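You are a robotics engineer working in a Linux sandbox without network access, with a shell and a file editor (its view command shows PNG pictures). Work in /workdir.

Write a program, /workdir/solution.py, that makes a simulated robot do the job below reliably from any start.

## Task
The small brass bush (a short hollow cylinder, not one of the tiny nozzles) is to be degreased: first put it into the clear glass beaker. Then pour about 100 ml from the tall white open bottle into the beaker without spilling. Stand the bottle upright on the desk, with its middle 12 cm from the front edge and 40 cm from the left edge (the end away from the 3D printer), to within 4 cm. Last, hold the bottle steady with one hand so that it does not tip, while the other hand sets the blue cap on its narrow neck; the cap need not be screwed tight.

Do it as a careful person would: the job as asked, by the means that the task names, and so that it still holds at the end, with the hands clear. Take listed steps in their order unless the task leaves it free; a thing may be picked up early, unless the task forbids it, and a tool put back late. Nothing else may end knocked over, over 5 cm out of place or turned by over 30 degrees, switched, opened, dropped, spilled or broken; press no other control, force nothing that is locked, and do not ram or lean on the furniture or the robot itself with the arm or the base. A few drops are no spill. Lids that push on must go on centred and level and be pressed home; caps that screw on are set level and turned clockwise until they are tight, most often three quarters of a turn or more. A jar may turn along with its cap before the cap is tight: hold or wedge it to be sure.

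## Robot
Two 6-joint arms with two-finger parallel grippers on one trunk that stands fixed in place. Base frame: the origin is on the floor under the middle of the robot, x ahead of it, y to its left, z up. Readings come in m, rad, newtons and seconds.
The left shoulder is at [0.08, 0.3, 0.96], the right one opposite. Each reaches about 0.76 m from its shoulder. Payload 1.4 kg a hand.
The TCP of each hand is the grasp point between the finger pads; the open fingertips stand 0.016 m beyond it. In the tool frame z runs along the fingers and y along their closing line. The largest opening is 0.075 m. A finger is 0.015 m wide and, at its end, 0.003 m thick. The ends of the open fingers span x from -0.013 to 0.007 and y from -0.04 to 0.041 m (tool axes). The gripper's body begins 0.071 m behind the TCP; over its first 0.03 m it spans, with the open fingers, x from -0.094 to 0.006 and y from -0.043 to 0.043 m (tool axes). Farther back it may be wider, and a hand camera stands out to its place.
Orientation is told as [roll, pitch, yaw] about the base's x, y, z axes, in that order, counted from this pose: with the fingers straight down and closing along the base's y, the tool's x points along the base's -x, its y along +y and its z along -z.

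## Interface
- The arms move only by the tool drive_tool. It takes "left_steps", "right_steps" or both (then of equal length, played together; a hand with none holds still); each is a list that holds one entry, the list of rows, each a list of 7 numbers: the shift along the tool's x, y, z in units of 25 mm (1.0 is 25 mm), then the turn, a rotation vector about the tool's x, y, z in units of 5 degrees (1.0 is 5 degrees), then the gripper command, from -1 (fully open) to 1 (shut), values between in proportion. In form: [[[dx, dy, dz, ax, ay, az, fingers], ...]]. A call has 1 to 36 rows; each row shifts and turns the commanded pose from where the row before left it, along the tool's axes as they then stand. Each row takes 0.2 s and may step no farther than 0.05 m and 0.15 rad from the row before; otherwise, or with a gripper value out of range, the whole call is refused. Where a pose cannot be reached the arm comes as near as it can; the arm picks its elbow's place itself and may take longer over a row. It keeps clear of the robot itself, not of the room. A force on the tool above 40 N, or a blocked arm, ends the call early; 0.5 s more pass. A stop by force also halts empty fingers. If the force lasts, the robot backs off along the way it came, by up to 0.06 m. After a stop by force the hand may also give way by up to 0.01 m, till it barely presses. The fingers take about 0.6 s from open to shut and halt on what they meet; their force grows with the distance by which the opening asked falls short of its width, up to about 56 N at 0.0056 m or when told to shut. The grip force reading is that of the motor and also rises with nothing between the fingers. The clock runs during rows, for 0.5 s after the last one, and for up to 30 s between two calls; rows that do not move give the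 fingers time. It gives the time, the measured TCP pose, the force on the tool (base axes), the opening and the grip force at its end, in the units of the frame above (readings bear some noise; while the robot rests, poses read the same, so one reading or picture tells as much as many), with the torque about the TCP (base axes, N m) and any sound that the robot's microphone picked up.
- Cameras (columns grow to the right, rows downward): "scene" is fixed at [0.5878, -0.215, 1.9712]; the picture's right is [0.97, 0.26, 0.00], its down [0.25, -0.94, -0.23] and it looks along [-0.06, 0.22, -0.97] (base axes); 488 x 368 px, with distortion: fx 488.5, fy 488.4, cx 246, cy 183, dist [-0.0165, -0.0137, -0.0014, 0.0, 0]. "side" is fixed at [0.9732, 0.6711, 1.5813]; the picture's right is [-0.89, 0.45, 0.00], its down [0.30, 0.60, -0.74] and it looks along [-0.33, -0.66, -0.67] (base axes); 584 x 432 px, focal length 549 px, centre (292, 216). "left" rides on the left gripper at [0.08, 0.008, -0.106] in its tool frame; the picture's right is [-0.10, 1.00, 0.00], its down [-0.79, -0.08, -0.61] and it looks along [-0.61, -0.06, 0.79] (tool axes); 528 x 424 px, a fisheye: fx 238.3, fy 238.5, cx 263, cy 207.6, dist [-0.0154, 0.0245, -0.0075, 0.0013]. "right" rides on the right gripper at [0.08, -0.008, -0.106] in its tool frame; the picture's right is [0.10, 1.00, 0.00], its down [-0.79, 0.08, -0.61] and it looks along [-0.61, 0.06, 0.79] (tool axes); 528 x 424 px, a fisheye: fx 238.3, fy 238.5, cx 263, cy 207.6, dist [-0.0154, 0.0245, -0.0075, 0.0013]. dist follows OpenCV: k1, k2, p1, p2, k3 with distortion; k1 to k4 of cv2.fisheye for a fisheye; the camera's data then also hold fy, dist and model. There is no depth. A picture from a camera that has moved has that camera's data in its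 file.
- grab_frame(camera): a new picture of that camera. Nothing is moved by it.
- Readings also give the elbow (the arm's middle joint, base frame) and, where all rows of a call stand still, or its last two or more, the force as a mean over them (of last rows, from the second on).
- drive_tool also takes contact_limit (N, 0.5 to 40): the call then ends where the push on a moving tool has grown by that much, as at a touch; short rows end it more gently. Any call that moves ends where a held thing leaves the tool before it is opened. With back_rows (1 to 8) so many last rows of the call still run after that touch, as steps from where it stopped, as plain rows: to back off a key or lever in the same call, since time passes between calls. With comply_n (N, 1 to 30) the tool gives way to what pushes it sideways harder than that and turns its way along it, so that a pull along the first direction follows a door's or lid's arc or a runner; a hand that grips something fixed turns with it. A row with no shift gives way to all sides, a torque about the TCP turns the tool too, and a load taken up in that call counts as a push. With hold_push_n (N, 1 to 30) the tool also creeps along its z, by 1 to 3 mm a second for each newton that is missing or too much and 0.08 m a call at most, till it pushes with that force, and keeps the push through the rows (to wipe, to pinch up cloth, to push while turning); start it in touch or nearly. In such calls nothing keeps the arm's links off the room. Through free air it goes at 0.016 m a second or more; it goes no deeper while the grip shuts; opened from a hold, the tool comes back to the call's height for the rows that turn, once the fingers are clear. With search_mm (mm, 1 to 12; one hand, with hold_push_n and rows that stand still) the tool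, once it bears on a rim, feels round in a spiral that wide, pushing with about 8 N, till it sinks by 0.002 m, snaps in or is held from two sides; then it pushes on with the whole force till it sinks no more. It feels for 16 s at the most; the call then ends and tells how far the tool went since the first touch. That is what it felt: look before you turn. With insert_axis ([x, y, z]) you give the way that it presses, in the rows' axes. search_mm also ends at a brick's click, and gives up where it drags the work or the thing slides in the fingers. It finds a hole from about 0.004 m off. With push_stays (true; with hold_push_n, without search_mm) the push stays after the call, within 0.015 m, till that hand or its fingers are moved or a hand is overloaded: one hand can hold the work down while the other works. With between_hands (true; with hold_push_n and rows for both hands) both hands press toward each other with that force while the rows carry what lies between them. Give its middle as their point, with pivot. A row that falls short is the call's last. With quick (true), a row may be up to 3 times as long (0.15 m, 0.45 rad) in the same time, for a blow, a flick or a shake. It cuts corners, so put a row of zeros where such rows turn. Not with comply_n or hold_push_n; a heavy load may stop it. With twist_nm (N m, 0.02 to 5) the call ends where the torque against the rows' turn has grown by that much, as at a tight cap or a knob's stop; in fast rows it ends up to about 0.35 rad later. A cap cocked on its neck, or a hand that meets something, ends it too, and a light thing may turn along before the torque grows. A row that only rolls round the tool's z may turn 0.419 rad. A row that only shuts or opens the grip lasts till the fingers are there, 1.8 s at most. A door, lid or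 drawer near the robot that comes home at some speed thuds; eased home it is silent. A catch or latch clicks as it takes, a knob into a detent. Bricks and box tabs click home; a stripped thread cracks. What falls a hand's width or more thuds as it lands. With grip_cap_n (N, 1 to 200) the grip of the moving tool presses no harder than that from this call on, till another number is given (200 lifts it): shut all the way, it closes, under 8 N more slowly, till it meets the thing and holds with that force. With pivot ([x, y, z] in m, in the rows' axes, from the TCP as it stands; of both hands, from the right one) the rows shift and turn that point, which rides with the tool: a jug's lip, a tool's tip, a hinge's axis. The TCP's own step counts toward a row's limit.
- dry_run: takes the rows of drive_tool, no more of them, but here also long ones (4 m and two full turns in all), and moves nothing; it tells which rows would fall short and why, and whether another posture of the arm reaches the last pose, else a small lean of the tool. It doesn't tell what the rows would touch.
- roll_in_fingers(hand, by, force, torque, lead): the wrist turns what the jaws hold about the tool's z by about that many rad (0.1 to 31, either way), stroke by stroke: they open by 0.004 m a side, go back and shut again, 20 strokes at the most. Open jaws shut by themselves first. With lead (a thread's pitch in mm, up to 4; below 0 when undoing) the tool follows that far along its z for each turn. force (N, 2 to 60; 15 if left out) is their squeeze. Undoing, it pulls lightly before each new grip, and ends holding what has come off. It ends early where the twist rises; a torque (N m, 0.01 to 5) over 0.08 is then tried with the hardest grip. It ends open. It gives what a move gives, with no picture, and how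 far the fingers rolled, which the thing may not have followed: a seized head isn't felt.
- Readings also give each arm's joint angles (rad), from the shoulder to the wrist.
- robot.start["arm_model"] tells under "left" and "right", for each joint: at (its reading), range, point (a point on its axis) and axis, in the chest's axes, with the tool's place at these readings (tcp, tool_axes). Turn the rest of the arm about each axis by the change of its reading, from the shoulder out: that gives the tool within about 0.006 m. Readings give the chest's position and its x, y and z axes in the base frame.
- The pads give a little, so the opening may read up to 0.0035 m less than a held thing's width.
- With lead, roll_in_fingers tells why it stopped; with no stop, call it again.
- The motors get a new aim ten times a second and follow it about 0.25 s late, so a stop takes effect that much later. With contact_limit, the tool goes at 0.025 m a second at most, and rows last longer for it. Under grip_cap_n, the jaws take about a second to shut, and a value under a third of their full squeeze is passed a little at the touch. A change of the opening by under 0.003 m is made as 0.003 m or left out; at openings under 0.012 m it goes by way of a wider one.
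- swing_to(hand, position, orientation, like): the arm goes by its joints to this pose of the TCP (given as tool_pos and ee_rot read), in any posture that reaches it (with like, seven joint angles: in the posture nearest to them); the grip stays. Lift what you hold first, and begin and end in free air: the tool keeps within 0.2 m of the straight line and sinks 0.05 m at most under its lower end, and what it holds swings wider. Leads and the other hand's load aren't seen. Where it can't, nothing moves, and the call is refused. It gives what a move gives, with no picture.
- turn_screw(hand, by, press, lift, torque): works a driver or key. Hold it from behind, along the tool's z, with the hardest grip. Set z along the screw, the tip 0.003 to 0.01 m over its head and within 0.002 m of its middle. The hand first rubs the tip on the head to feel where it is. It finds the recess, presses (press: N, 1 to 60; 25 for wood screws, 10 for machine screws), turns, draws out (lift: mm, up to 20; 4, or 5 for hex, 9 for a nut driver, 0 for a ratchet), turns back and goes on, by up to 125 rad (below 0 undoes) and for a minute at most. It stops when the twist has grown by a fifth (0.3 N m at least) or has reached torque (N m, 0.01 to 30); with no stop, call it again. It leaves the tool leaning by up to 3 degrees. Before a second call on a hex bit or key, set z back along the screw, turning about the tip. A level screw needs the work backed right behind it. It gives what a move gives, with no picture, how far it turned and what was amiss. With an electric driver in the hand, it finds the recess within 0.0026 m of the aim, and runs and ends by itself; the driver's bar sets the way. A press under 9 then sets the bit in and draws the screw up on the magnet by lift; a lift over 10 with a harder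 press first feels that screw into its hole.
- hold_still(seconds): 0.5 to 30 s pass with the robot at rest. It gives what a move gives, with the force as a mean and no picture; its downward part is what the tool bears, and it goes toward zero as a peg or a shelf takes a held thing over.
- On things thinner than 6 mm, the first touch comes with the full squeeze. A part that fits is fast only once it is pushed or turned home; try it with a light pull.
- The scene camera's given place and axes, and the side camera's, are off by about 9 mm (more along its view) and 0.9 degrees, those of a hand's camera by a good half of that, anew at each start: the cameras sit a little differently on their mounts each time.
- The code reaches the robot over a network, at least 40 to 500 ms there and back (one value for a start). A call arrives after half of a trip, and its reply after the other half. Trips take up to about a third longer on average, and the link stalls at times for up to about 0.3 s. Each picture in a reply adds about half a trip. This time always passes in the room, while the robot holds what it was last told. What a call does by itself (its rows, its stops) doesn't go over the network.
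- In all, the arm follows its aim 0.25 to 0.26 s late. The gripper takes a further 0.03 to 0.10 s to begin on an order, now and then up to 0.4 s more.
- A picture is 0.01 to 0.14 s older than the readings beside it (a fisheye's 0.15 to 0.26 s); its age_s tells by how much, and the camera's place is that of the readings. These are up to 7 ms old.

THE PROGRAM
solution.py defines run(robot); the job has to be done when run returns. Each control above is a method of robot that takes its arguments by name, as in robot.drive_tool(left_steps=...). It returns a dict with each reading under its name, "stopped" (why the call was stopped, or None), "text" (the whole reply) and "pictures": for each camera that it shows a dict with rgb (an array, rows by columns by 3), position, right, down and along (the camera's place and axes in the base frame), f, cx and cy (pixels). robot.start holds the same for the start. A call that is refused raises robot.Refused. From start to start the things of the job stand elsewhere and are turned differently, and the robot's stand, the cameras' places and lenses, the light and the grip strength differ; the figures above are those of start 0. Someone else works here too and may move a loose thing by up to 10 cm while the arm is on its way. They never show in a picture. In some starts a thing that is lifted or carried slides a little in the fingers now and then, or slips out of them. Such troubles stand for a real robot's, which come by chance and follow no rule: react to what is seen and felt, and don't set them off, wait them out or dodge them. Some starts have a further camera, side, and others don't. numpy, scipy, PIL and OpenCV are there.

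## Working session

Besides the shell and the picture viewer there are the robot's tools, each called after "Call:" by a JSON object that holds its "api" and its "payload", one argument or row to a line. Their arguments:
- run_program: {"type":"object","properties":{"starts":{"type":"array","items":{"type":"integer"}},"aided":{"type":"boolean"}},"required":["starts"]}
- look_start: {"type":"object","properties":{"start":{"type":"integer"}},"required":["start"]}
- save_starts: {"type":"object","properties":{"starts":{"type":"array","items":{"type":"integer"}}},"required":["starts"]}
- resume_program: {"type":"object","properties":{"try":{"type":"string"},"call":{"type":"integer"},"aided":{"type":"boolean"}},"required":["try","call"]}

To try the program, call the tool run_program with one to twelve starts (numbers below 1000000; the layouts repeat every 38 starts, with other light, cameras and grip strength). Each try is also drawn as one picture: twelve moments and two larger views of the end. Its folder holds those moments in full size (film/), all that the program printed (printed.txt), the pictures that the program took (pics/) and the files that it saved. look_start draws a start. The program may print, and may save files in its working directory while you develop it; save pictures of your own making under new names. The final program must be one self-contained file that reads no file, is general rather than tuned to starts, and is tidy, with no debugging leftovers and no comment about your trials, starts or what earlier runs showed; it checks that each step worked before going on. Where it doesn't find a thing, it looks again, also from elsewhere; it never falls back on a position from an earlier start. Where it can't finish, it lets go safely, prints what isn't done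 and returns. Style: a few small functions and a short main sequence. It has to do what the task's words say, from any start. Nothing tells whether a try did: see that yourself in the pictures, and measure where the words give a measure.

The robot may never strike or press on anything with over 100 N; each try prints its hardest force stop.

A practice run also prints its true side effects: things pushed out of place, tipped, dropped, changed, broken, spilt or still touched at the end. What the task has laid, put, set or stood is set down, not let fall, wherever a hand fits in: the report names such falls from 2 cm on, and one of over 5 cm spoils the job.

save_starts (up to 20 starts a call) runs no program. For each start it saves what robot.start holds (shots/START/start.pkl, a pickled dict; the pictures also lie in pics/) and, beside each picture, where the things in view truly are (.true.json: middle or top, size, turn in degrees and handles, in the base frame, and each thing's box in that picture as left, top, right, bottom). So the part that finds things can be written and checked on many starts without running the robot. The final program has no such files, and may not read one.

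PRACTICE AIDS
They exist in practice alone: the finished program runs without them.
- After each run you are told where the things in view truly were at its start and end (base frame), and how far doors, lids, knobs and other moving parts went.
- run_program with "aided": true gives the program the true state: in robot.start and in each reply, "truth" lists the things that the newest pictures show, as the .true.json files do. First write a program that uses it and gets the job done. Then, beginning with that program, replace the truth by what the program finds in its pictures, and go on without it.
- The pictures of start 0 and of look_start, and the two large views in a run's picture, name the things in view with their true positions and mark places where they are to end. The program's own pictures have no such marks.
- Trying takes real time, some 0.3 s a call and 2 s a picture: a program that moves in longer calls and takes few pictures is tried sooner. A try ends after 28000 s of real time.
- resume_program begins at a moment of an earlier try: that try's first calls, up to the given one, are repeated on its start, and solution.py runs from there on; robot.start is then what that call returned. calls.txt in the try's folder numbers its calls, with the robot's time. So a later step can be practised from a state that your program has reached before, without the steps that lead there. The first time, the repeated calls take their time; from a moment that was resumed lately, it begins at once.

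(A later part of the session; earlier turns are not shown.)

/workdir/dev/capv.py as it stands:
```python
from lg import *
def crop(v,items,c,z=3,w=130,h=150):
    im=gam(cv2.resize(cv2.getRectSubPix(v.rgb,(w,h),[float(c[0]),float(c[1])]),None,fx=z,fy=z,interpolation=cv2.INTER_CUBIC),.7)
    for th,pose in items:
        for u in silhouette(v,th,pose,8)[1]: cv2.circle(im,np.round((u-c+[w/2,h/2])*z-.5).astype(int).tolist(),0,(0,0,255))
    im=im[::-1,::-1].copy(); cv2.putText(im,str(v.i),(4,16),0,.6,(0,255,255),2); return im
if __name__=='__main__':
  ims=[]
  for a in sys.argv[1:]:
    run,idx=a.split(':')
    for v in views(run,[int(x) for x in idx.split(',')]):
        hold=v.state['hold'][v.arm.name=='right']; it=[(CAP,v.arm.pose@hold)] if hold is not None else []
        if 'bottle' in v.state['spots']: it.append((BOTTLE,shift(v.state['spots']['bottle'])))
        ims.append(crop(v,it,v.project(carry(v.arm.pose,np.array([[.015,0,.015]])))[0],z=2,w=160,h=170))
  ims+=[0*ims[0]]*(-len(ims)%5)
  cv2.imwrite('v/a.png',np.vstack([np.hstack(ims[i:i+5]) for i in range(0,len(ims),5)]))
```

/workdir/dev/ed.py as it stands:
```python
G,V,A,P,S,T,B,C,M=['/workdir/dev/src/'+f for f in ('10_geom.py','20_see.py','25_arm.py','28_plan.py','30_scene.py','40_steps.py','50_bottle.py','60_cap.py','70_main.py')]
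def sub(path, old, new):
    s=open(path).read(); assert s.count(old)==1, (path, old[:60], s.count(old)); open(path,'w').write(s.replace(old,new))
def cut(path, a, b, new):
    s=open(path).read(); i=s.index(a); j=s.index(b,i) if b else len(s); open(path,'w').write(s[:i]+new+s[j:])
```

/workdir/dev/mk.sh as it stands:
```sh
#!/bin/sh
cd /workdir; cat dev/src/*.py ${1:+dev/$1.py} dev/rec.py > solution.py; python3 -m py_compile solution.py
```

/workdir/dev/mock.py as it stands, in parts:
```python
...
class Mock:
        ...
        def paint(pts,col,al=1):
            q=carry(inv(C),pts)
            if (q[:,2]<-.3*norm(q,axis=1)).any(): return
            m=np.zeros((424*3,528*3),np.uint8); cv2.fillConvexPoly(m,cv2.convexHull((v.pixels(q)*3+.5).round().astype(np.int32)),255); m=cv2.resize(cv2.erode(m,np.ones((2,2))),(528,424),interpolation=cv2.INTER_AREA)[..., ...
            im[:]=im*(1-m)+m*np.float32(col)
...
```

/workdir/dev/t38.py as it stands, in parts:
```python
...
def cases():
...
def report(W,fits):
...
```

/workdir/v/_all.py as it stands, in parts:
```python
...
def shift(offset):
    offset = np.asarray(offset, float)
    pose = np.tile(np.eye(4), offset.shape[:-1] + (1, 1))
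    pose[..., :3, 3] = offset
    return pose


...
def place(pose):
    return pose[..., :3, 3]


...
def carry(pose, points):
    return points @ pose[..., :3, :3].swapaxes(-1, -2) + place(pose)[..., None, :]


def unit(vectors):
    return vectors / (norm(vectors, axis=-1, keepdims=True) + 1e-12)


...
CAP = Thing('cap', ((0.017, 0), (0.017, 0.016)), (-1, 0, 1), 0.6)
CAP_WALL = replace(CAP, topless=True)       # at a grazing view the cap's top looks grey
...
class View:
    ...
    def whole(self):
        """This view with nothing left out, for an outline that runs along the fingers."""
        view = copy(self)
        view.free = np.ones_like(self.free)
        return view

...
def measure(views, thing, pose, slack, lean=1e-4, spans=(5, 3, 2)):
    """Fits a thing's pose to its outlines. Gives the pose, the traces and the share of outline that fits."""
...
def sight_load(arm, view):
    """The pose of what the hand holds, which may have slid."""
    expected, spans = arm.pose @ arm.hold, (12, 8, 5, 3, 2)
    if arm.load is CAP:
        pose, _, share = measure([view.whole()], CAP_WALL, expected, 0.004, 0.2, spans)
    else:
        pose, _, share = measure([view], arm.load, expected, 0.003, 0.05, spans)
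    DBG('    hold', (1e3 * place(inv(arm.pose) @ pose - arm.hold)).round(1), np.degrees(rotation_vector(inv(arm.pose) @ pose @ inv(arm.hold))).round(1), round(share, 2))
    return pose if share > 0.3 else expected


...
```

```bash
cd /workdir && sed -n '/forward/,$p' runs/mock_start25/dbg.txt | grep -v "^  pic" | cut -c1-150 | head -60; sed -n '/forward/,$p' runs/mock_start5/dbg.txt | grep -v "^  pic" | cut -c1-150 | head -16
```

```text
  forward [0.2 0.98 -0]
    true cap est-true [0.5 -1.8 0] tilt 0 cap-neck [0.4 2.2 30.5] 0
    hold [7.2 1.6 -9.8] [0.1 5.7 -0.2] 0.66
    true cap est-true [-3.9 -12.3 1.2] tilt 0 cap-neck [0.4 2.2 30.5] 0
  neck [-0.1 -1.8 0.1] 0.69 cap off [-4.3 -9.3 31.6] elbow 51.0
    true cap est-true [-3.9 -12.3 -0.2] tilt 0 cap-neck [4.4 10.7 15] 0
  neck [0.1 0.1 -0.3] 0.67 cap off [-0.1 -0.1 14.9] elbow 61.0
    true cap est-true [-3.9 -12.3 -0.2] tilt 0 cap-neck [4.4 10.7 6.9] 0
  neck [-0 0 0] 0.7 cap off [-0.1 -0.1 6.8] elbow 63.0
    true cap est-true [-3.9 -12.3 -0.2] tilt 0 cap-neck [5.1 10.7 -0] 0
  neck [-0 0.3 -0.1] 0.62 cap off [0.5 -0.3 0] elbow 63.0
    hold [1.8 0 -2.6] [0.1 0 -0.1] 0.64
  gap [-0.3 -3.3 0.1]
    true cap est-true [-3.9 -12.3 -0.2] tilt 0 cap-neck [5.7 10.6 -0] 0
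  neck [0.1 -0.2 0] 0.61 cap off [1.2 -0.1 -0] elbow 63.0
    hold [1.6 0.1 -2.5] [-0.1 -0.5 0.1] 0.66
  gap [0.3 -3 0.2]
    true cap est-true [-3.9 -12.3 -0.2] tilt 0 cap-neck [5.9 10.2 -0] 0
  neck [-0 0.2 -0] 0.6 cap off [1.4 -0.7 0.1] elbow 63.0
    hold [1.6 0.1 -2.5] [-0.1 -0.5 0.1] 0.64
  gap [0.6 -3.5 0.3]
    true cap est-true [-3.9 -12.3 -0.2] tilt 0 cap-neck [6.3 10 -0] 0
  neck [0 0.1 0] 0.6 cap off [1.7 -1 0.1] elbow 62.0
    hold [1.8 0.1 -2.6] [0.1 0 -0.1] 0.64
  gap [0.8 -4.1 0.1]
    true cap est-true [-3.9 -12.3 -0.2] tilt 0 cap-neck [6.5 11 -0] 0
  neck [-0 -0.2 -0] 0.6 cap off [1.8 0.2 0.1] elbow 62.0
    hold [1.6 0.1 -2.5] [-0.1 -0.5 0.1] 0.66
  gap [1 -2.7 0.2]
    true cap est-true [-3.8 -12.3 -0.2] tilt 0 cap-neck [4.9 14.2 -0] 0
  neck [0.1 0.2 0] 0.6 cap off [0.4 3.2 0] elbow 62.0
    hold [1.8 0.1 -2.6] [0.1 0 -0.1] 0.64
  gap [-0.5 0.1 0]
    true cap est-true [-3.9 -12.3 -0.2] tilt 0 cap-neck [5.3 15 -0] 0
  neck [-0 -0.2 0] 0.61 cap off [0.8 4.2 -0] elbow 63.0
    hold [1.8 0.1 -2.6] [0 -0 -0.1] 0.64
  gap [-0 1.2 0]
    true cap est-true [-3.9 -12.3 -0.3] tilt 0 cap-neck [5.5 15.7 -0] 0
  neck [0 0.1 0] 0.61 cap off [1.1 4.8 -0.1] elbow 63.0
    hold [1.6 0.1 -2.5] [-0.1 -0.5 0.1] 0.66
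  gap [0.2 2 0.1]
    true cap est-true [-3.9 -12.3 -0.2] tilt 0 cap-neck [5.1 16.6 -0] 0
  neck [0.1 -0 -0] 0.61 cap off [0.6 5.7 -0] elbow 63.0
    hold [1.8 0 -2.6] [0.1 0.1 -0.1] 0.64
  gap [-0.2 2.6 0]
    true cap est-true [-3.9 -12.3 -0.2] tilt 0 cap-neck [5.1 16.6 -0] 0
  neck [0 -0 -0] 0.61 cap off [0.6 5.7 0] elbow 63.0
    hold [1.8 0.1 -2.6] [0 -0 -0.1] 0.64
  gap [-0.2 2.6 0.1]
  forward [0.18 0.98 -0]
    true cap est-true [-3.9 -12.3 -0.3] tilt 0 cap-neck [3.3 7.2 35.4] 0
    hold [1.8 0.1 -2.6] [0 -0 -0] 0.64
    true cap est-true [-4.8 -15.4 -0.3] tilt 0 cap-neck [3.3 7.2 35.4] 0
  neck [-0.1 -1.7 -0.2] 0.59 cap off [-2 -6.7 35.3] elbow 59.0
    true cap est-true [-4.8 -15.4 -0.2] tilt 0 cap-neck [4.5 7.5 15.7] 0
  neck [0.1 -0.1 0.1] 0.67 cap off [-0.9 -6.3 15.6] elbow 61.0
    true cap est-true [-4.8 -15.4 -0.2] tilt 0 cap-neck [4.4 7.5 6.7] 0
  neck [0 0.1 -0] 0.7 cap off [-1 -6.4 6.7] elbow 63.0
    true cap est-true [-4.8 -15.4 -0.2] tilt 0 cap-neck [5.1 7.5 -0] 0
  neck [-0 0.1 -0.2] 0.63 cap off [-0.3 -6.5 0.1] elbow 64.0
  forward [0.17 -0.99 -0]
    true cap est-true [-0.1 1.6 6.1] tilt 0 cap-neck [0.6 -3 24] 0
    hold [7.6 -0.6 -1.5] [0.1 6 -0.1] 0.71
    true cap est-true [-1.9 6.7 1.4] tilt 0 cap-neck [0.6 -3 24] 0
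  neck [-0.5 1.9 0.5] 0.68 cap off [-1.5 3.7 25] elbow 42.0
    true cap est-true [-1.7 6.6 0.6] tilt 0 cap-neck [1.6 -6 15] 0
  neck [0.3 -0.3 -0.2] 0.66 cap off [-0.4 -0 15.4] elbow 58.0
    true cap est-true [-1.7 6.6 0.6] tilt 0 cap-neck [2.1 -6 6.7] 0
  neck [0 -0 0] 0.69 cap off [0.2 -0.1 7.1] elbow 60.0
    true cap est-true [-1.7 6.7 0.6] tilt 0 cap-neck [2.8 -6 -0] 0
  neck [0 0 -0.2] 0.61 cap off [0.8 -0.2 0.5] elbow 61.0
    hold [1.1 -0.2 -1.2] [-0.1 1 0.2] 0.75
  gap [0.2 1.3 0.4]
    true cap est-true [-1.7 6.7 0.7] tilt 0 cap-neck [3.3 -5.5 -0] 0
  neck [-0 -0.1 0] 0.6 cap off [1.3 0.4 0.6] elbow 60.0
    hold [1.1 -0.3 -1.2] [-0.1 1.1 0.2] 0.75
```

```bash
cd /workdir && cat dev/mock.py
```

```text
# python3 dev/mock.py LAYOUT [events..] : runs solution.py on a crude offline robot (logic smoke test)
# events: move:THING:k (at the k-th call with the TCP within 15cm)  slip:THING:k (k-th call while held)  slide:THING:k  miss (first press fails)
from off import *
class Mock:
    Refused=type('Refused',(Exception,),{})
    def __init__(s,n,events):
        st=pickle.load(open(f'shots/{n}/start.pkl','rb')); s.st=st; s.t=0; s.ev=[e.split(':') for e in events]; s.rng=np.random.default_rng(n); s.calls=0; s.pics=0
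        s.corner=np.array(truth(n)['black desk top']['top'])+[-.3,.38,0]
        s.P={t:shift(tfoot(n,t)) for t in NAMES}; s.ml=0; s.seated=False; s.count={}
        s.A={h:Arm(type('R',(),{'start':st}),h) for h in('left','right')}; s.cmd={h:a.pose for h,a in s.A.items()}; s.held={h:None for h in s.A}
        s.start={**st,**s.readings()}
    def readings(s):
        r=dict(time=s.t,stopped=None,text='')
        for h,a in s.A.items():
            r[h+'_tool_pos']=place(a.pose).tolist(); r[h+'_ee_rot']=Rotation.from_matrix((a.pose@turn(Y,-np.pi))[:3,:3]).as_euler('xyz').tolist(); r[h+'_grip_width']=a.opening; r[h+'_ft_force']=[0,0,0]
        return r
    def fire(s,kind,th):
        for e in s.ev:
            if e[0]==kind and e[1] in th.name:
                s.count[id(e)]=s.count.get(id(e),0)+1
                if s.count[id(e)]==int(e[2]): print('  EVENT',e,'call',s.calls); return True
    def drop(s,th):
        p=place(s.P[th]); b=place(s.P[BOTTLE]); z=.75
        if th is BUSH and norm((p-place(s.P[BEAKER]))[:2])<.03: z=.754
        if th is CAP and p[2]>.89:
            d=norm((p-b)[:2])
            if d<.0025: p=b; z=.896; s.seated=True
            elif d<.011: z=.905
            else: p=b+unit((p-b)*[1,1,0])*.1
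        s.P[th]=shift([p[0],p[1],z])
    def drive_tool(s,left_steps=None,right_steps=None,hold_push_n=None,**k):
        h='left' if left_steps else 'right'; rows=np.array((left_steps or right_steps)[0]); a=s.A[h]; s.calls+=1; stop=None
        assert 1<=len(rows)<=36 and norm(rows[:,:3],axis=1).max()*.025<=.05 and radians(5)*norm(rows[:,3:6],axis=1).max()<=.15 and abs(rows[:,6]).max()<=1, rows
        for r in rows:
            s.cmd[h]=s.cmd[h]@shift(r[:3]*.025)@turn(r[3:6]*radians(5)); s.move(h); s.t+=.2
            if s.held[h]: s.P[s.held[h][0]]=a.pose@s.held[h][1]
            s.flow(.2)
        s.t+=.6; s.flow(.6); ask=(1-rows[-1,6])/2*.075
        if s.held[h]:
            th=s.held[h][0]
            if s.fire('slide',th): s.held[h]=(th,shift([.003,0,.004])@turn(Y,.08)@s.held[h][1])
            if ask>2*th.radius or s.fire('slip',th): s.held[h]=None; s.drop(th); a.opening=ask; stop=None if ask>.005 else 'slip'
        else:
            was,a.opening=a.opening,ask
            for th in (BUSH,CAP,BOTTLE):
                q=carry(inv(s.P[th])@a.pose,np.array([[0,0,.007]]))[0]
                if ask<2*th.radius<was and norm(q)<.12: print("  grip",th.name,q*1e3)
                if ask<2*th.radius<was and norm(q[:2])<th.radius+.005 and -.002<q[2]<th.height+.007: s.held[h]=(th,inv(a.pose)@s.P[th]); a.opening=2*th.radius-.001
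        for th in NAMES:
            if all(not x or x[0] is not th for x in s.held.values()) and norm(place(a.pose-s.P[th]))<.2 and s.fire('move',th):
                for _ in range(200):
                    d=place(turn(Z,s.rng.uniform(0,6.3))@shift(X*s.rng.uniform(.04,.1))); p=place(s.P[th])+d
                    if all(norm((p-place(q))[:2])>t.radius+th.radius+.02 for t,q in s.P.items() if t is not th) and p[0]>s.corner[0]+.05 and norm(p-place(a.pose))>.1 and min(norm((p-b.base)[:2]) for b in s.A.values())<.68: break
                if th is BEAKER and s.P[BUSH][2,3]>.753: s.P[BUSH]=shift(d)@s.P[BUSH]
                s.P[th]=shift(p); print('   moved by',d*1e3)
        return {**s.readings(),'stopped':stop}
    def move(s,h):
        a=s.A[h]; th=s.held[h] and s.held[h][0]; c=solve_joints(a.base,s.cmd[h])+SAG*(th is BOTTLE)*.9
        if not hasattr(a,'pl'): a.pl=PLAY*s.rng.uniform(.7,1.3,6); a.free=a.joints; a.inside=False
        a.free=a.joints=a.free.clip(c-a.pl,c+a.pl); p=a.pose
        low=carry(p,np.array([[.006,a.opening/2+.002,.016],[.006,-a.opening/2-.002,.016]]))[:,2].min(); up=max(.75-low,0)*Z
        if th:
            f=place(p@s.held[h][1]); up=max(up[2],.75-f[2])*Z; d=f-place(s.P[BOTTLE])
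            if th is CAP and norm(d[:2])<.03 and d[2]<.155:
                a.inside|=norm(d[:2]+s.bias)<.002
                up=(max(.146-d[2],0)*Z-d*[1,1,0]) if a.inside else (.155-d[2])*np.array([.3,0,1])
            else: a.inside=False
        if up.any(): a.joints=solve_joints(a.base,shift(up)@p)
    bias=np.array([0,.0005])
    def flow(s,dt):
        ang=np.degrees(np.arccos(min(s.P[BOTTLE][2,2],1))); d=max(0,min(220,(ang-81.5)*11.5)-s.ml)*(1-np.exp(-dt/2)); s.ml+=d
        if d>.01 and norm((carry(s.P[BOTTLE],.155*Z[None])[0]-place(s.P[BEAKER]))[:2])>.03: print('SPILL')
    def grab_frame(s,camera):
        a=s.A[camera]; C=a.pose@a.mount; pic=dict(s.st['pictures'][camera],position=place(C),right=C[:3,0],down=C[:3,1],along=C[:3,2]); s.pics+=1
        v=View.__new__(View); v.focal=np.array([pic['f'],pic['fy']]); v.centre=np.array([pic['cx'],pic['cy']]); an=np.linspace(0,1.3,300); v.lens=an,an*np.polyval([*pic['dist'][::-1],1],an**2)
        if not hasattr(a,'rays'): a.rays=v.rays(np.stack(np.meshgrid(np.arange(528.),np.arange(424.)),-1)).astype(np.float32)
        d=a.rays@np.float32(C[:3,:3].T); o=np.float32(place(C)); lo,hi=np.float32([-1,-2,0]),np.float32([s.corner[0]+.7,2,2.6])
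        t=np.where(d>0,hi-o,lo-o)/d; hit=o+d*t.min(-1,keepdims=True); f=np.clip(np.sin(hit*7+.8)*25,-1,1).prod(-1)
        im=(205+20*f)[...,None]*np.float32([1,.98,.9]); p=o+d*((.75-o[2])/np.minimum(d[...,2:],-1e-6))-np.float32(s.corner)
        on=np.clip(np.minimum(np.minimum(p[...,0],.6-p[...,0]),np.minimum(-p[...,1],p[...,1]+.76))/.002+.5,0,1)[...,None]; im=im*(1-on)+on*60
        def paint(pts,col,al=1):
            q=carry(inv(C),pts)
            if (q[:,2]<-.3*norm(q,axis=1)).any(): return
            m=np.zeros((424*3,528*3),np.uint8); cv2.fillConvexPoly(m,cv2.convexHull((v.pixels(q)*3+.5).round().astype(np.int32)),255); m=cv2.resize(cv2.erode(m,np.ones((2,2))),(528,424),interpolation=cv2.INTER_AREA)[...,None]*np.float32(al/255)
            im[:]=im*(1-m)+m*np.float32(col)
        ring=lambda r,z:np.c_[r*np.cos(np.arange(48)*np.pi/24),r*np.sin(np.arange(48)*np.pi/24),np.full(48,z)]
        for th in sorted(NAMES,key=lambda t:(t is CAP and s.P[t][2,3]>.88,-norm(place(s.P[t])-o))):
            for (r0,z0),(r1,z1) in zip(th.profile,th.profile[1:]):
                for za,zb in zip(np.linspace(0,1,5),np.linspace(0,1,5)[1:]) if th is BOTTLE else ((0,1),):
                    paint(carry(s.P[th],np.r_[ring(r0+(r1-r0)*za,z0+(z1-z0)*za-.0003),ring(r0+(r1-r0)*zb,z0+(z1-z0)*zb)]),{BUSH:(170,120,40),CAP:(40,110,160),BOTTLE:(185,188,195),BEAKER:(180,180,180)}[th],.15 if th is BEAKER else 1)
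            if th is BEAKER and s.ml>1: paint(carry(s.P[th],np.r_[ring(.0335,.004),ring(.0335,.004+s.ml/3526)]),(170,180,200),.2)
        for part in hand_parts(a.opening):
            for pair in zip(part,part[1:]): paint(carry(a.pose,np.concatenate(pair)),(50,50,52))
        pic['rgb']=np.uint8(np.clip(im+s.rng.normal(0,1.5,im.shape),0,255)); s.t+=.3
        return dict(pictures={camera:pic},truth=[dict(name=n,centre=place(s.P[t]@shift(Z*t.height/2)).tolist(),tilt=0) for t,n in NAMES.items()])
if __name__=='__main__':
    import runpy; n=int(sys.argv[1]); m=Mock(n,sys.argv[2:]); d='runs/mock_start%d'%n; os.makedirs(d,exist_ok=True); os.chdir(d); t0=time.process_time()
    runpy.run_path('/workdir/solution.py')['run'](m)
    print('mock',n,'calls',m.calls,'pics',m.pics,'cpu %.0f'%(time.process_time()-t0),'| bush in',m.P[BUSH][2,3]>.753,'ml %.0f'%m.ml,'goal off %.0f'%(1e3*norm(place(m.P[BOTTLE])-m.corner-GOAL)),'seated',m.seated,'held',[x and x[0].name for x in m.held.values()])
```

```bash
cd /workdir && python3 - <<'EOF'
import sys; sys.path.insert(0,'dev')
from ed import *
sub('dev/mock.py',"        pic['rgb']=np.uint8(","        if s.held[camera] and s.held[camera][0] is CAP: paint(carry(s.P[CAP],np.r_[ring(.017,-.0003),ring(.017,.016)]),(40,110,160))\n        pic['rgb']=np.uint8(")
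EOF
(python3 dev/mock.py 25 | tail -2) & (python3 dev/mock.py 5 slide:cap:3 | tail -2); wait; grep "hold\|gap" runs/mock_start5/dbg.txt | tail -6
```

```text
The job is done.
mock 5 calls 238 pics 80 cpu 90 | bush in True ml 98 goal off 4 seated True held [None, None]
Stopped: the cap does not sink over the neck. Not done: set the cap on the bottle.
mock 25 calls 984 pics 412 cpu 362 | bush in True ml 93 goal off 26 seated False held [None, None]
    hold [0.1 0 -0.2] [-0 -0.1 0] 0.75
  gap [-0.7 8.6 -7.8]
    hold [0.1 0 -0.2] [-0 0 0] 0.75
  gap [-0.6 8.5 -8.5]
    hold [0.1 0 -0.2] [-0 0 0] 0.75
  gap [-0.6 8.5 -8.5]
```

```bash
cd /workdir && sed -n '/forward/,$p' runs/mock_start25/dbg.txt | grep -v "^  pic" | cut -c1-150 | head -14; sed -n '/forward/,$p' runs/mock_start5/dbg.txt | grep -v "^  pic" | cut -c1-150 | head -14; cat dev/lg.py; ls runs/mock_start25 | head
```

```text
  forward [0.2 0.98 -0]
    true cap est-true [0.5 -1.8 0] tilt 0 cap-neck [0.4 2.2 30.5] 0
    hold [7.2 1.1 -10.6] [-0.2 3.9 0.2] 0.71
    true cap est-true [-3.6 -13.4 1.8] tilt 0 cap-neck [0.4 2.2 30.5] 0
  neck [-0.1 -1.8 0.1] 0.69 cap off [-3.9 -10.1 32.2] elbow 51.0
    true cap est-true [-3.6 -13.4 0.8] tilt 0 cap-neck [4.1 11.8 14] 0
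  neck [0.1 0.1 -0.2] 0.67 cap off [-0.1 -0.1 14.8] elbow 59.0
    true cap est-true [-3.6 -13.4 0.7] tilt 0 cap-neck [4.2 12 7] 0
  neck [-0 0 0] 0.7 cap off [-0 0 7.8] elbow 61.0
    true cap est-true [-3.6 -13.4 0.7] tilt 0 cap-neck [4.8 12 -0] 0
  neck [0.1 0 -0.1] 0.63 cap off [0.6 0 0.9] elbow 62.0
    hold [1.4 0.1 -2.8] [-0.3 -1.4 0.4] 0.67
  gap [-0.3 -2.9 1.5]
    true cap est-true [-3.6 -13.4 0.8] tilt 0 cap-neck [5.1 12 -0] 0
  forward [0.17 -0.99 -0]
    true cap est-true [-0.1 1.6 6.1] tilt 0 cap-neck [0.6 -3 24] 0
    hold [7.9 1.2 -2] [-0.1 5.9 0.1] 0.76
    true cap est-true [-0.3 7.7 1.5] tilt 0 cap-neck [0.6 -3 24] 0
  neck [-0.5 1.9 0.5] 0.68 cap off [0.1 4.6 25.1] elbow 42.0
    true cap est-true [-0.1 7.6 0.7] tilt 0 cap-neck [0.1 -6.9 14.9] 0
  neck [0.3 -0.1 -0.2] 0.67 cap off [-0.3 -0.2 15.4] elbow 58.0
    true cap est-true [-0.2 7.6 0.7] tilt 0 cap-neck [0.6 -6.9 7.4] 0
  neck [-0.1 -0.1 -0] 0.68 cap off [0.2 -0.1 7.9] elbow 60.0
    true cap est-true [-0.2 7.6 0.7] tilt 0 cap-neck [1.2 -6.8 -0] 0
  neck [0.1 -0.2 -0.1] 0.62 cap off [0.8 0 0.6] elbow 60.0
    hold [0.8 0.2 -1.1] [-0 0.6 0] 0.75
  gap [0.6 1.4 0.6]
    true cap est-true [-0.2 7.6 0.7] tilt 0 cap-neck [1.8 -6.4 -0] 0
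# python3 dev/lg.py RUN calls a b  |  pics i,j,k [zoom]
from off import *
def load(run):
    log=pickle.load(open(f'runs/{run}/log.pkl','rb')); R=type('R',(),{'start':log[0][2]}); arms={h:Arm(R,h) for h in('left','right')}
    return log,arms
def views(run,idx=None):
    log,arms=load(run); out=[]; last=log[0][2]; i=0
    for n,k,r in log:
        if n=='grab_frame':
            h=k['camera']
            if h in arms and (idx is None or i in idx):
                import copy; a=copy.copy(arms[h]); st=r['state']; a.errors=st['errors'][h=='right']; a.note(last)
                v=View(a,r['pictures'][h],last[h+'_grip_width']); v.state=st; v.i=i; v.last=last
                o=copy.copy(arms['left' if h=='right' else 'right']); o.errors=st['errors'][h!='right']; o.note(last); v.other=o; out.append(v)
            i+=1
        elif 'left_tool_pos' in r: last=r
    return out
if __name__=='__main__':
    run=sys.argv[1]
    if sys.argv[2]=='calls':
        log,arms=load(run); E=None
        for i,(n,k,r) in enumerate(log):
            if 'state' in r: E=r['state']['errors']
            if int(sys.argv[3])<=i<=int(sys.argv[4]) and n=='drive_tool':
                h='left' if 'left_steps' in k else 'right'; a=arms[h]; a.note(r); a.errors=E[h=='right']; rows=np.array(k[h+'_steps'][0])
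                print(i,h[0],'t%.1f'%r['time'],'n%d'%len(rows),'d',rows[:,:3].sum(0)*25,'p',place(a.pose)*1e3,'q',np.degrees(a.joints).round().astype(int),'f',np.array(r[h+'_ft_force']).round().astype(int),'w%.1f'%(a.opening*1e3),'STOP' if r['stopped'] else '')
    else:
        idx=[int(x) for x in sys.argv[3].split(',')]; z=float(sys.argv[4]) if len(sys.argv)>4 else 1; ims=[]
        for v in views(run,idx):
            by={t.name:t for t in NAMES}; it=[(by[n],shift(p)) for n,p in v.state['spots'].items()]
            im=cv2.resize(draw(v,it,mask=False),None,fx=z/2,fy=z/2,interpolation=cv2.INTER_AREA); cv2.putText(im,str(v.i),(4,16),0,.6,(0,255,255),2); ims.append(im)
        c=min(len(ims),int(1600//ims[0].shape[1])); ims+=[0*ims[0]]*(-len(ims)%c)
        cv2.imwrite('v/a.png',np.vstack([np.hstack(ims[i:i+c]) for i in range(0,len(ims),c)]))
dbg.txt
log.pkl
```

```bash
cd /workdir && cat > dev/t40.py <<'EOF'
from t38 import *
u=lambda v,p:measure([v.whole()],CAP_WALL,p,.004,.2,spans=(12,8,5,3,2))
f=lambda v,p:measure([v.whole()],CAP,p,.004,.2,spans=(12,8,5,3,2))
def el(v,p):
    d=place(v.camera-p@shift(Z*.016)); return p,None,np.degrees(np.arcsin(unit(d)[2]))/10
W=cases(); print(len(W))
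report(W,[u,f,el])
EOF
V=1 python3 dev/t40.py | sed -E 's/\[[^]]* ([0-9.]+)\]$/el \1/'
```

```text
36
018 40 50 tilt 8.0 [-0.3 -0.4  1.0 -0.1  5.4] [-0.3 -0.4  1.0 -0.1  5.5] el 6.2
018 45 50 tilt 1.0 [ 2.0  0.9 -0.1  1.1  7.3] [ 1.8  1.0 -0.0  1.3  4.7] el 4.1
018 45 69 tilt 2.0 [ 2.2  1.0 -0.6  1.0  6.0] [ 1.7  1.1  0.8  6.0  5.8] el 7.8
018 45 208 tilt 4.0 [ 4.2  0.6 -0.8 -1.3  6.5] [ 5.5  0.5 -1.2 -1.0  5.8] el 8.3
018 48 48 tilt 0.0 [-2.0  0.8  1.8  1.4  5.6] [-0.8  0.9  1.1  1.3  5.3] el 5.8
018 63 47 tilt 1.0 [ 0.2  0.8 -0.4  1.7  6.6] [-0.8  0.7  1.1  2.3  6.4] el 2.6
018 68 51 tilt 1.0 [ 9.4 16.6  0.6  0.6  3.8] [ 9.3 15.1  0.2  0.1  6.0] el 3.5
018 92 49 tilt 2.0 [ 1.1  0.8 -0.9 -0.0  6.4] [-0.3  0.8  1.3  3.1  6.2] el 4.6
021 118 48 tilt 0.0 [ 1.8 -0.0 -0.4  2.2  6.6] [ 1.8 -0.0  1.3  4.0  5.9] el 3.4
021 122 56 tilt 1.0 [ 0.6 -0.5  1.1  0.9  7.5] [ 0.7 -0.5  1.3  1.4  7.2] el 6.3
021 126 54 tilt 3.0 [-0.2 -0.1  0.2 -0.0  7.5] [-0.3 -0.1  0.2  0.4  4.4] el 4.6
021 131 58 tilt 1.0 [ 0.8  0.2  0.7 -0.6  6.5] [ 0.6  0.1  1.3  1.1  5.9] el 1.7
021 132 52 tilt 2.0 [ 4.1 -0.3 -1.6  2.9  7.3] [ 4.1 -0.2 -1.3  1.5  4.3] [ 0.8 -1.7 -5.4 -1.8 -1.1]
021 133 48 tilt 1.0 [-0.2  0.2 -0.6  0.2  7.4] [-1.2  0.2  0.2  1.4  5.0] el 3.0
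021 134 50 tilt 1.0 [-1.5 -0.0  0.0  0.4  5.7] [-1.5 -0.0  0.0  0.4  5.7] [-3.4 -4.0 -1.4 -0.3 -0.2]
021 135 50 tilt 1.0 [ 1.5 -1.2 -0.0  1.0  6.6] [ 1.4 -1.1  1.2  4.4  6.2] el 4.3
021 135 65 tilt 2.0 [ 1.3 -0.0 -0.1 -0.0  6.6] [ 1.5 -0.0  1.2  4.1  6.2] el 5.3
021 137 48 tilt 1.0 [ 0.6  1.6 -0.1  1.0  6.6] [-1.1  1.4  1.5  2.8  6.0] el 3.1
022 138 48 tilt 0.0 [-1.7  0.6  0.1  0.3  7.4] [-1.5  0.6  0.9  3.5  7.1] el 3.3
022 139 50 tilt 8.0 [ 0.4  1.3 -1.4  1.4  7.2] [-1.5  1.1 -0.7  0.4  5.7] el 2.7
022 139 64 tilt 14.0 [ 1.0  0.5 -0.8 -0.3  6.7] [ 1.0  0.5 -1.0  1.4  4.8] el 1.1
022 139 175 tilt 180.0 [-0.2  0.2  0.7 -177.7  6.2] [ 0.2  0.3  1.0 -177.8  5.8] el 9.5
022 139 279 tilt 175.0 [-0.8  0.2 -0.9 -172.8  6.0] [-1.6  0.1  1.1 -167.4  6.4] el 14.3
022 141 49 tilt 4.0 [ 1.2 -0.1  0.3  1.4  6.6] [ 0.2  0.0  3.5  2.2  5.4] el 2.9
022 142 48 tilt 7.0 [ 0.9 -0.2 -0.7 -0.9  6.8] [ 1.0 -0.2 -1.4 -4.0  6.3] el 3.0
022 143 47 tilt 0.0 [-0.1  0.0  1.1  1.6  7.3] [ 0.1 -0.0  1.3  2.0  7.1] el 5.4
022 145 48 tilt 1.0 [-0.6 -0.2  0.8  2.1  6.6] [-0.6 -0.2  0.8  2.1  6.6] [-1.9 -1.5 -0.2 -0.8 -0.3]
022 145 62 tilt 1.0 [-0.2  0.8  0.8  0.6  7.4] [-0.2  0.8  0.8  0.6  7.4] [-1.6  0.5  0.7 -0.3 -1.7]
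022 146 49 tilt 1.0 [-0.9  0.2 -0.5  0.8  7.0] [-1.2  0.3  0.8  2.2  6.9] el 2.8
022 147 49 tilt 0.0 [ 0.1 -0.3  0.9  1.8  7.3] [ 0.1 -0.3  0.7  2.9  5.0] el 4.2
022 147 63 tilt 3.0 [-0.0 -0.4  0.6 -0.8  8.1] [ 0.1 -0.4  0.2 -1.4  5.2] el 5.6
022 148 48 tilt 1.0 [ 0.5 -0.6  0.1 -0.5  6.4] [-0.5 -0.5  2.2  6.5  6.2] el 5.9
022 150 54 tilt 2.0 [ 2.2  0.5  0.2 -0.2  5.7] [ 2.9  0.6 -0.1 -0.1  6.0] el 4.4
022 151 52 tilt 1.0 [-0.3 -0.2  0.4  1.4  7.2] [-0.3 -0.2  0.3  1.3  7.0] el 2.0
022 151 66 tilt 1.0 [-1.0  0.5  0.5  1.1  6.8] [-0.8  0.5  0.5  1.1  6.9] el 1.3
022 157 49 tilt 5.0 [-0.3 -0.5 -0.4  2.0  8.5] [-0.7 -0.4 -0.2  2.6  5.7] el 5.1
mean [ 0.7  0.6  0.1 -9.1  6.7] sd [ 2.0  2.8  0.8 40.3  0.8] min [-2.0 -1.2 -1.6 -177.7  3.8] max el 8.5
mean [ 0.5  0.6  0.6 -8.0  5.9] sd [ 2.2  2.5  1.0 40.0  0.8] min [-1.6 -1.1 -1.4 -177.8  4.3] max el 7.4
mean [-0.7 -0.2 -0.8 -11.6  4.0] sd [ 2.6  3.1  2.0 40.2  3.0] min [-6.0 -4.1 -5.4 -179.3 -1.7] max el 14.3
```

```bash
cd /workdir && python3 - <<'EOF'
import sys; sys.path.insert(0,'dev')
from ed import *
sub(B,"""        pose, _, share = measure([view.whole()], CAP_WALL, expected, 0.004, 0.2, spans)
    else:
        pose, _, share = measure([view], arm.load, expected, 0.003, 0.05, spans)
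""","""        fits = [measure([view.whole()], shape, expected, 0.004, 0.2, spans) for shape in (CAP_WALL, CAP)]
    else:
        fits = [measure([view], arm.load, expected, 0.003, 0.05, spans)]
    pose, _, share = max(fits, key=lambda fit: fit[2])
""")
EOF
sh dev/mk.sh; (python3 dev/mock.py 25 | tail -2) & (python3 dev/mock.py 5 slide:cap:3 | tail -2); wait; grep "hold\|gap" runs/mock_start5/dbg.txt | tail -6
```

```text
The job is done.
mock 25 calls 202 pics 64 cpu 78 | bush in True ml 93 goal off 4 seated True held [None, None]
The job is done.
mock 5 calls 208 pics 66 cpu 80 | bush in True ml 98 goal off 4 seated True held [None, None]
    hold [-0.1 -0 0.1] [-0 -0 0] 0.93
  gap [-0.2 0.4 -5.3]
    hold [-0.1 -0 0.1] [-0 0 0] 0.93
  gap [-0.2 0.4 -8.4]
    hold [-0.1 -0 0.1] [0 0 -0] 0.93
  gap [-0.2 0.5 -8.4]
```

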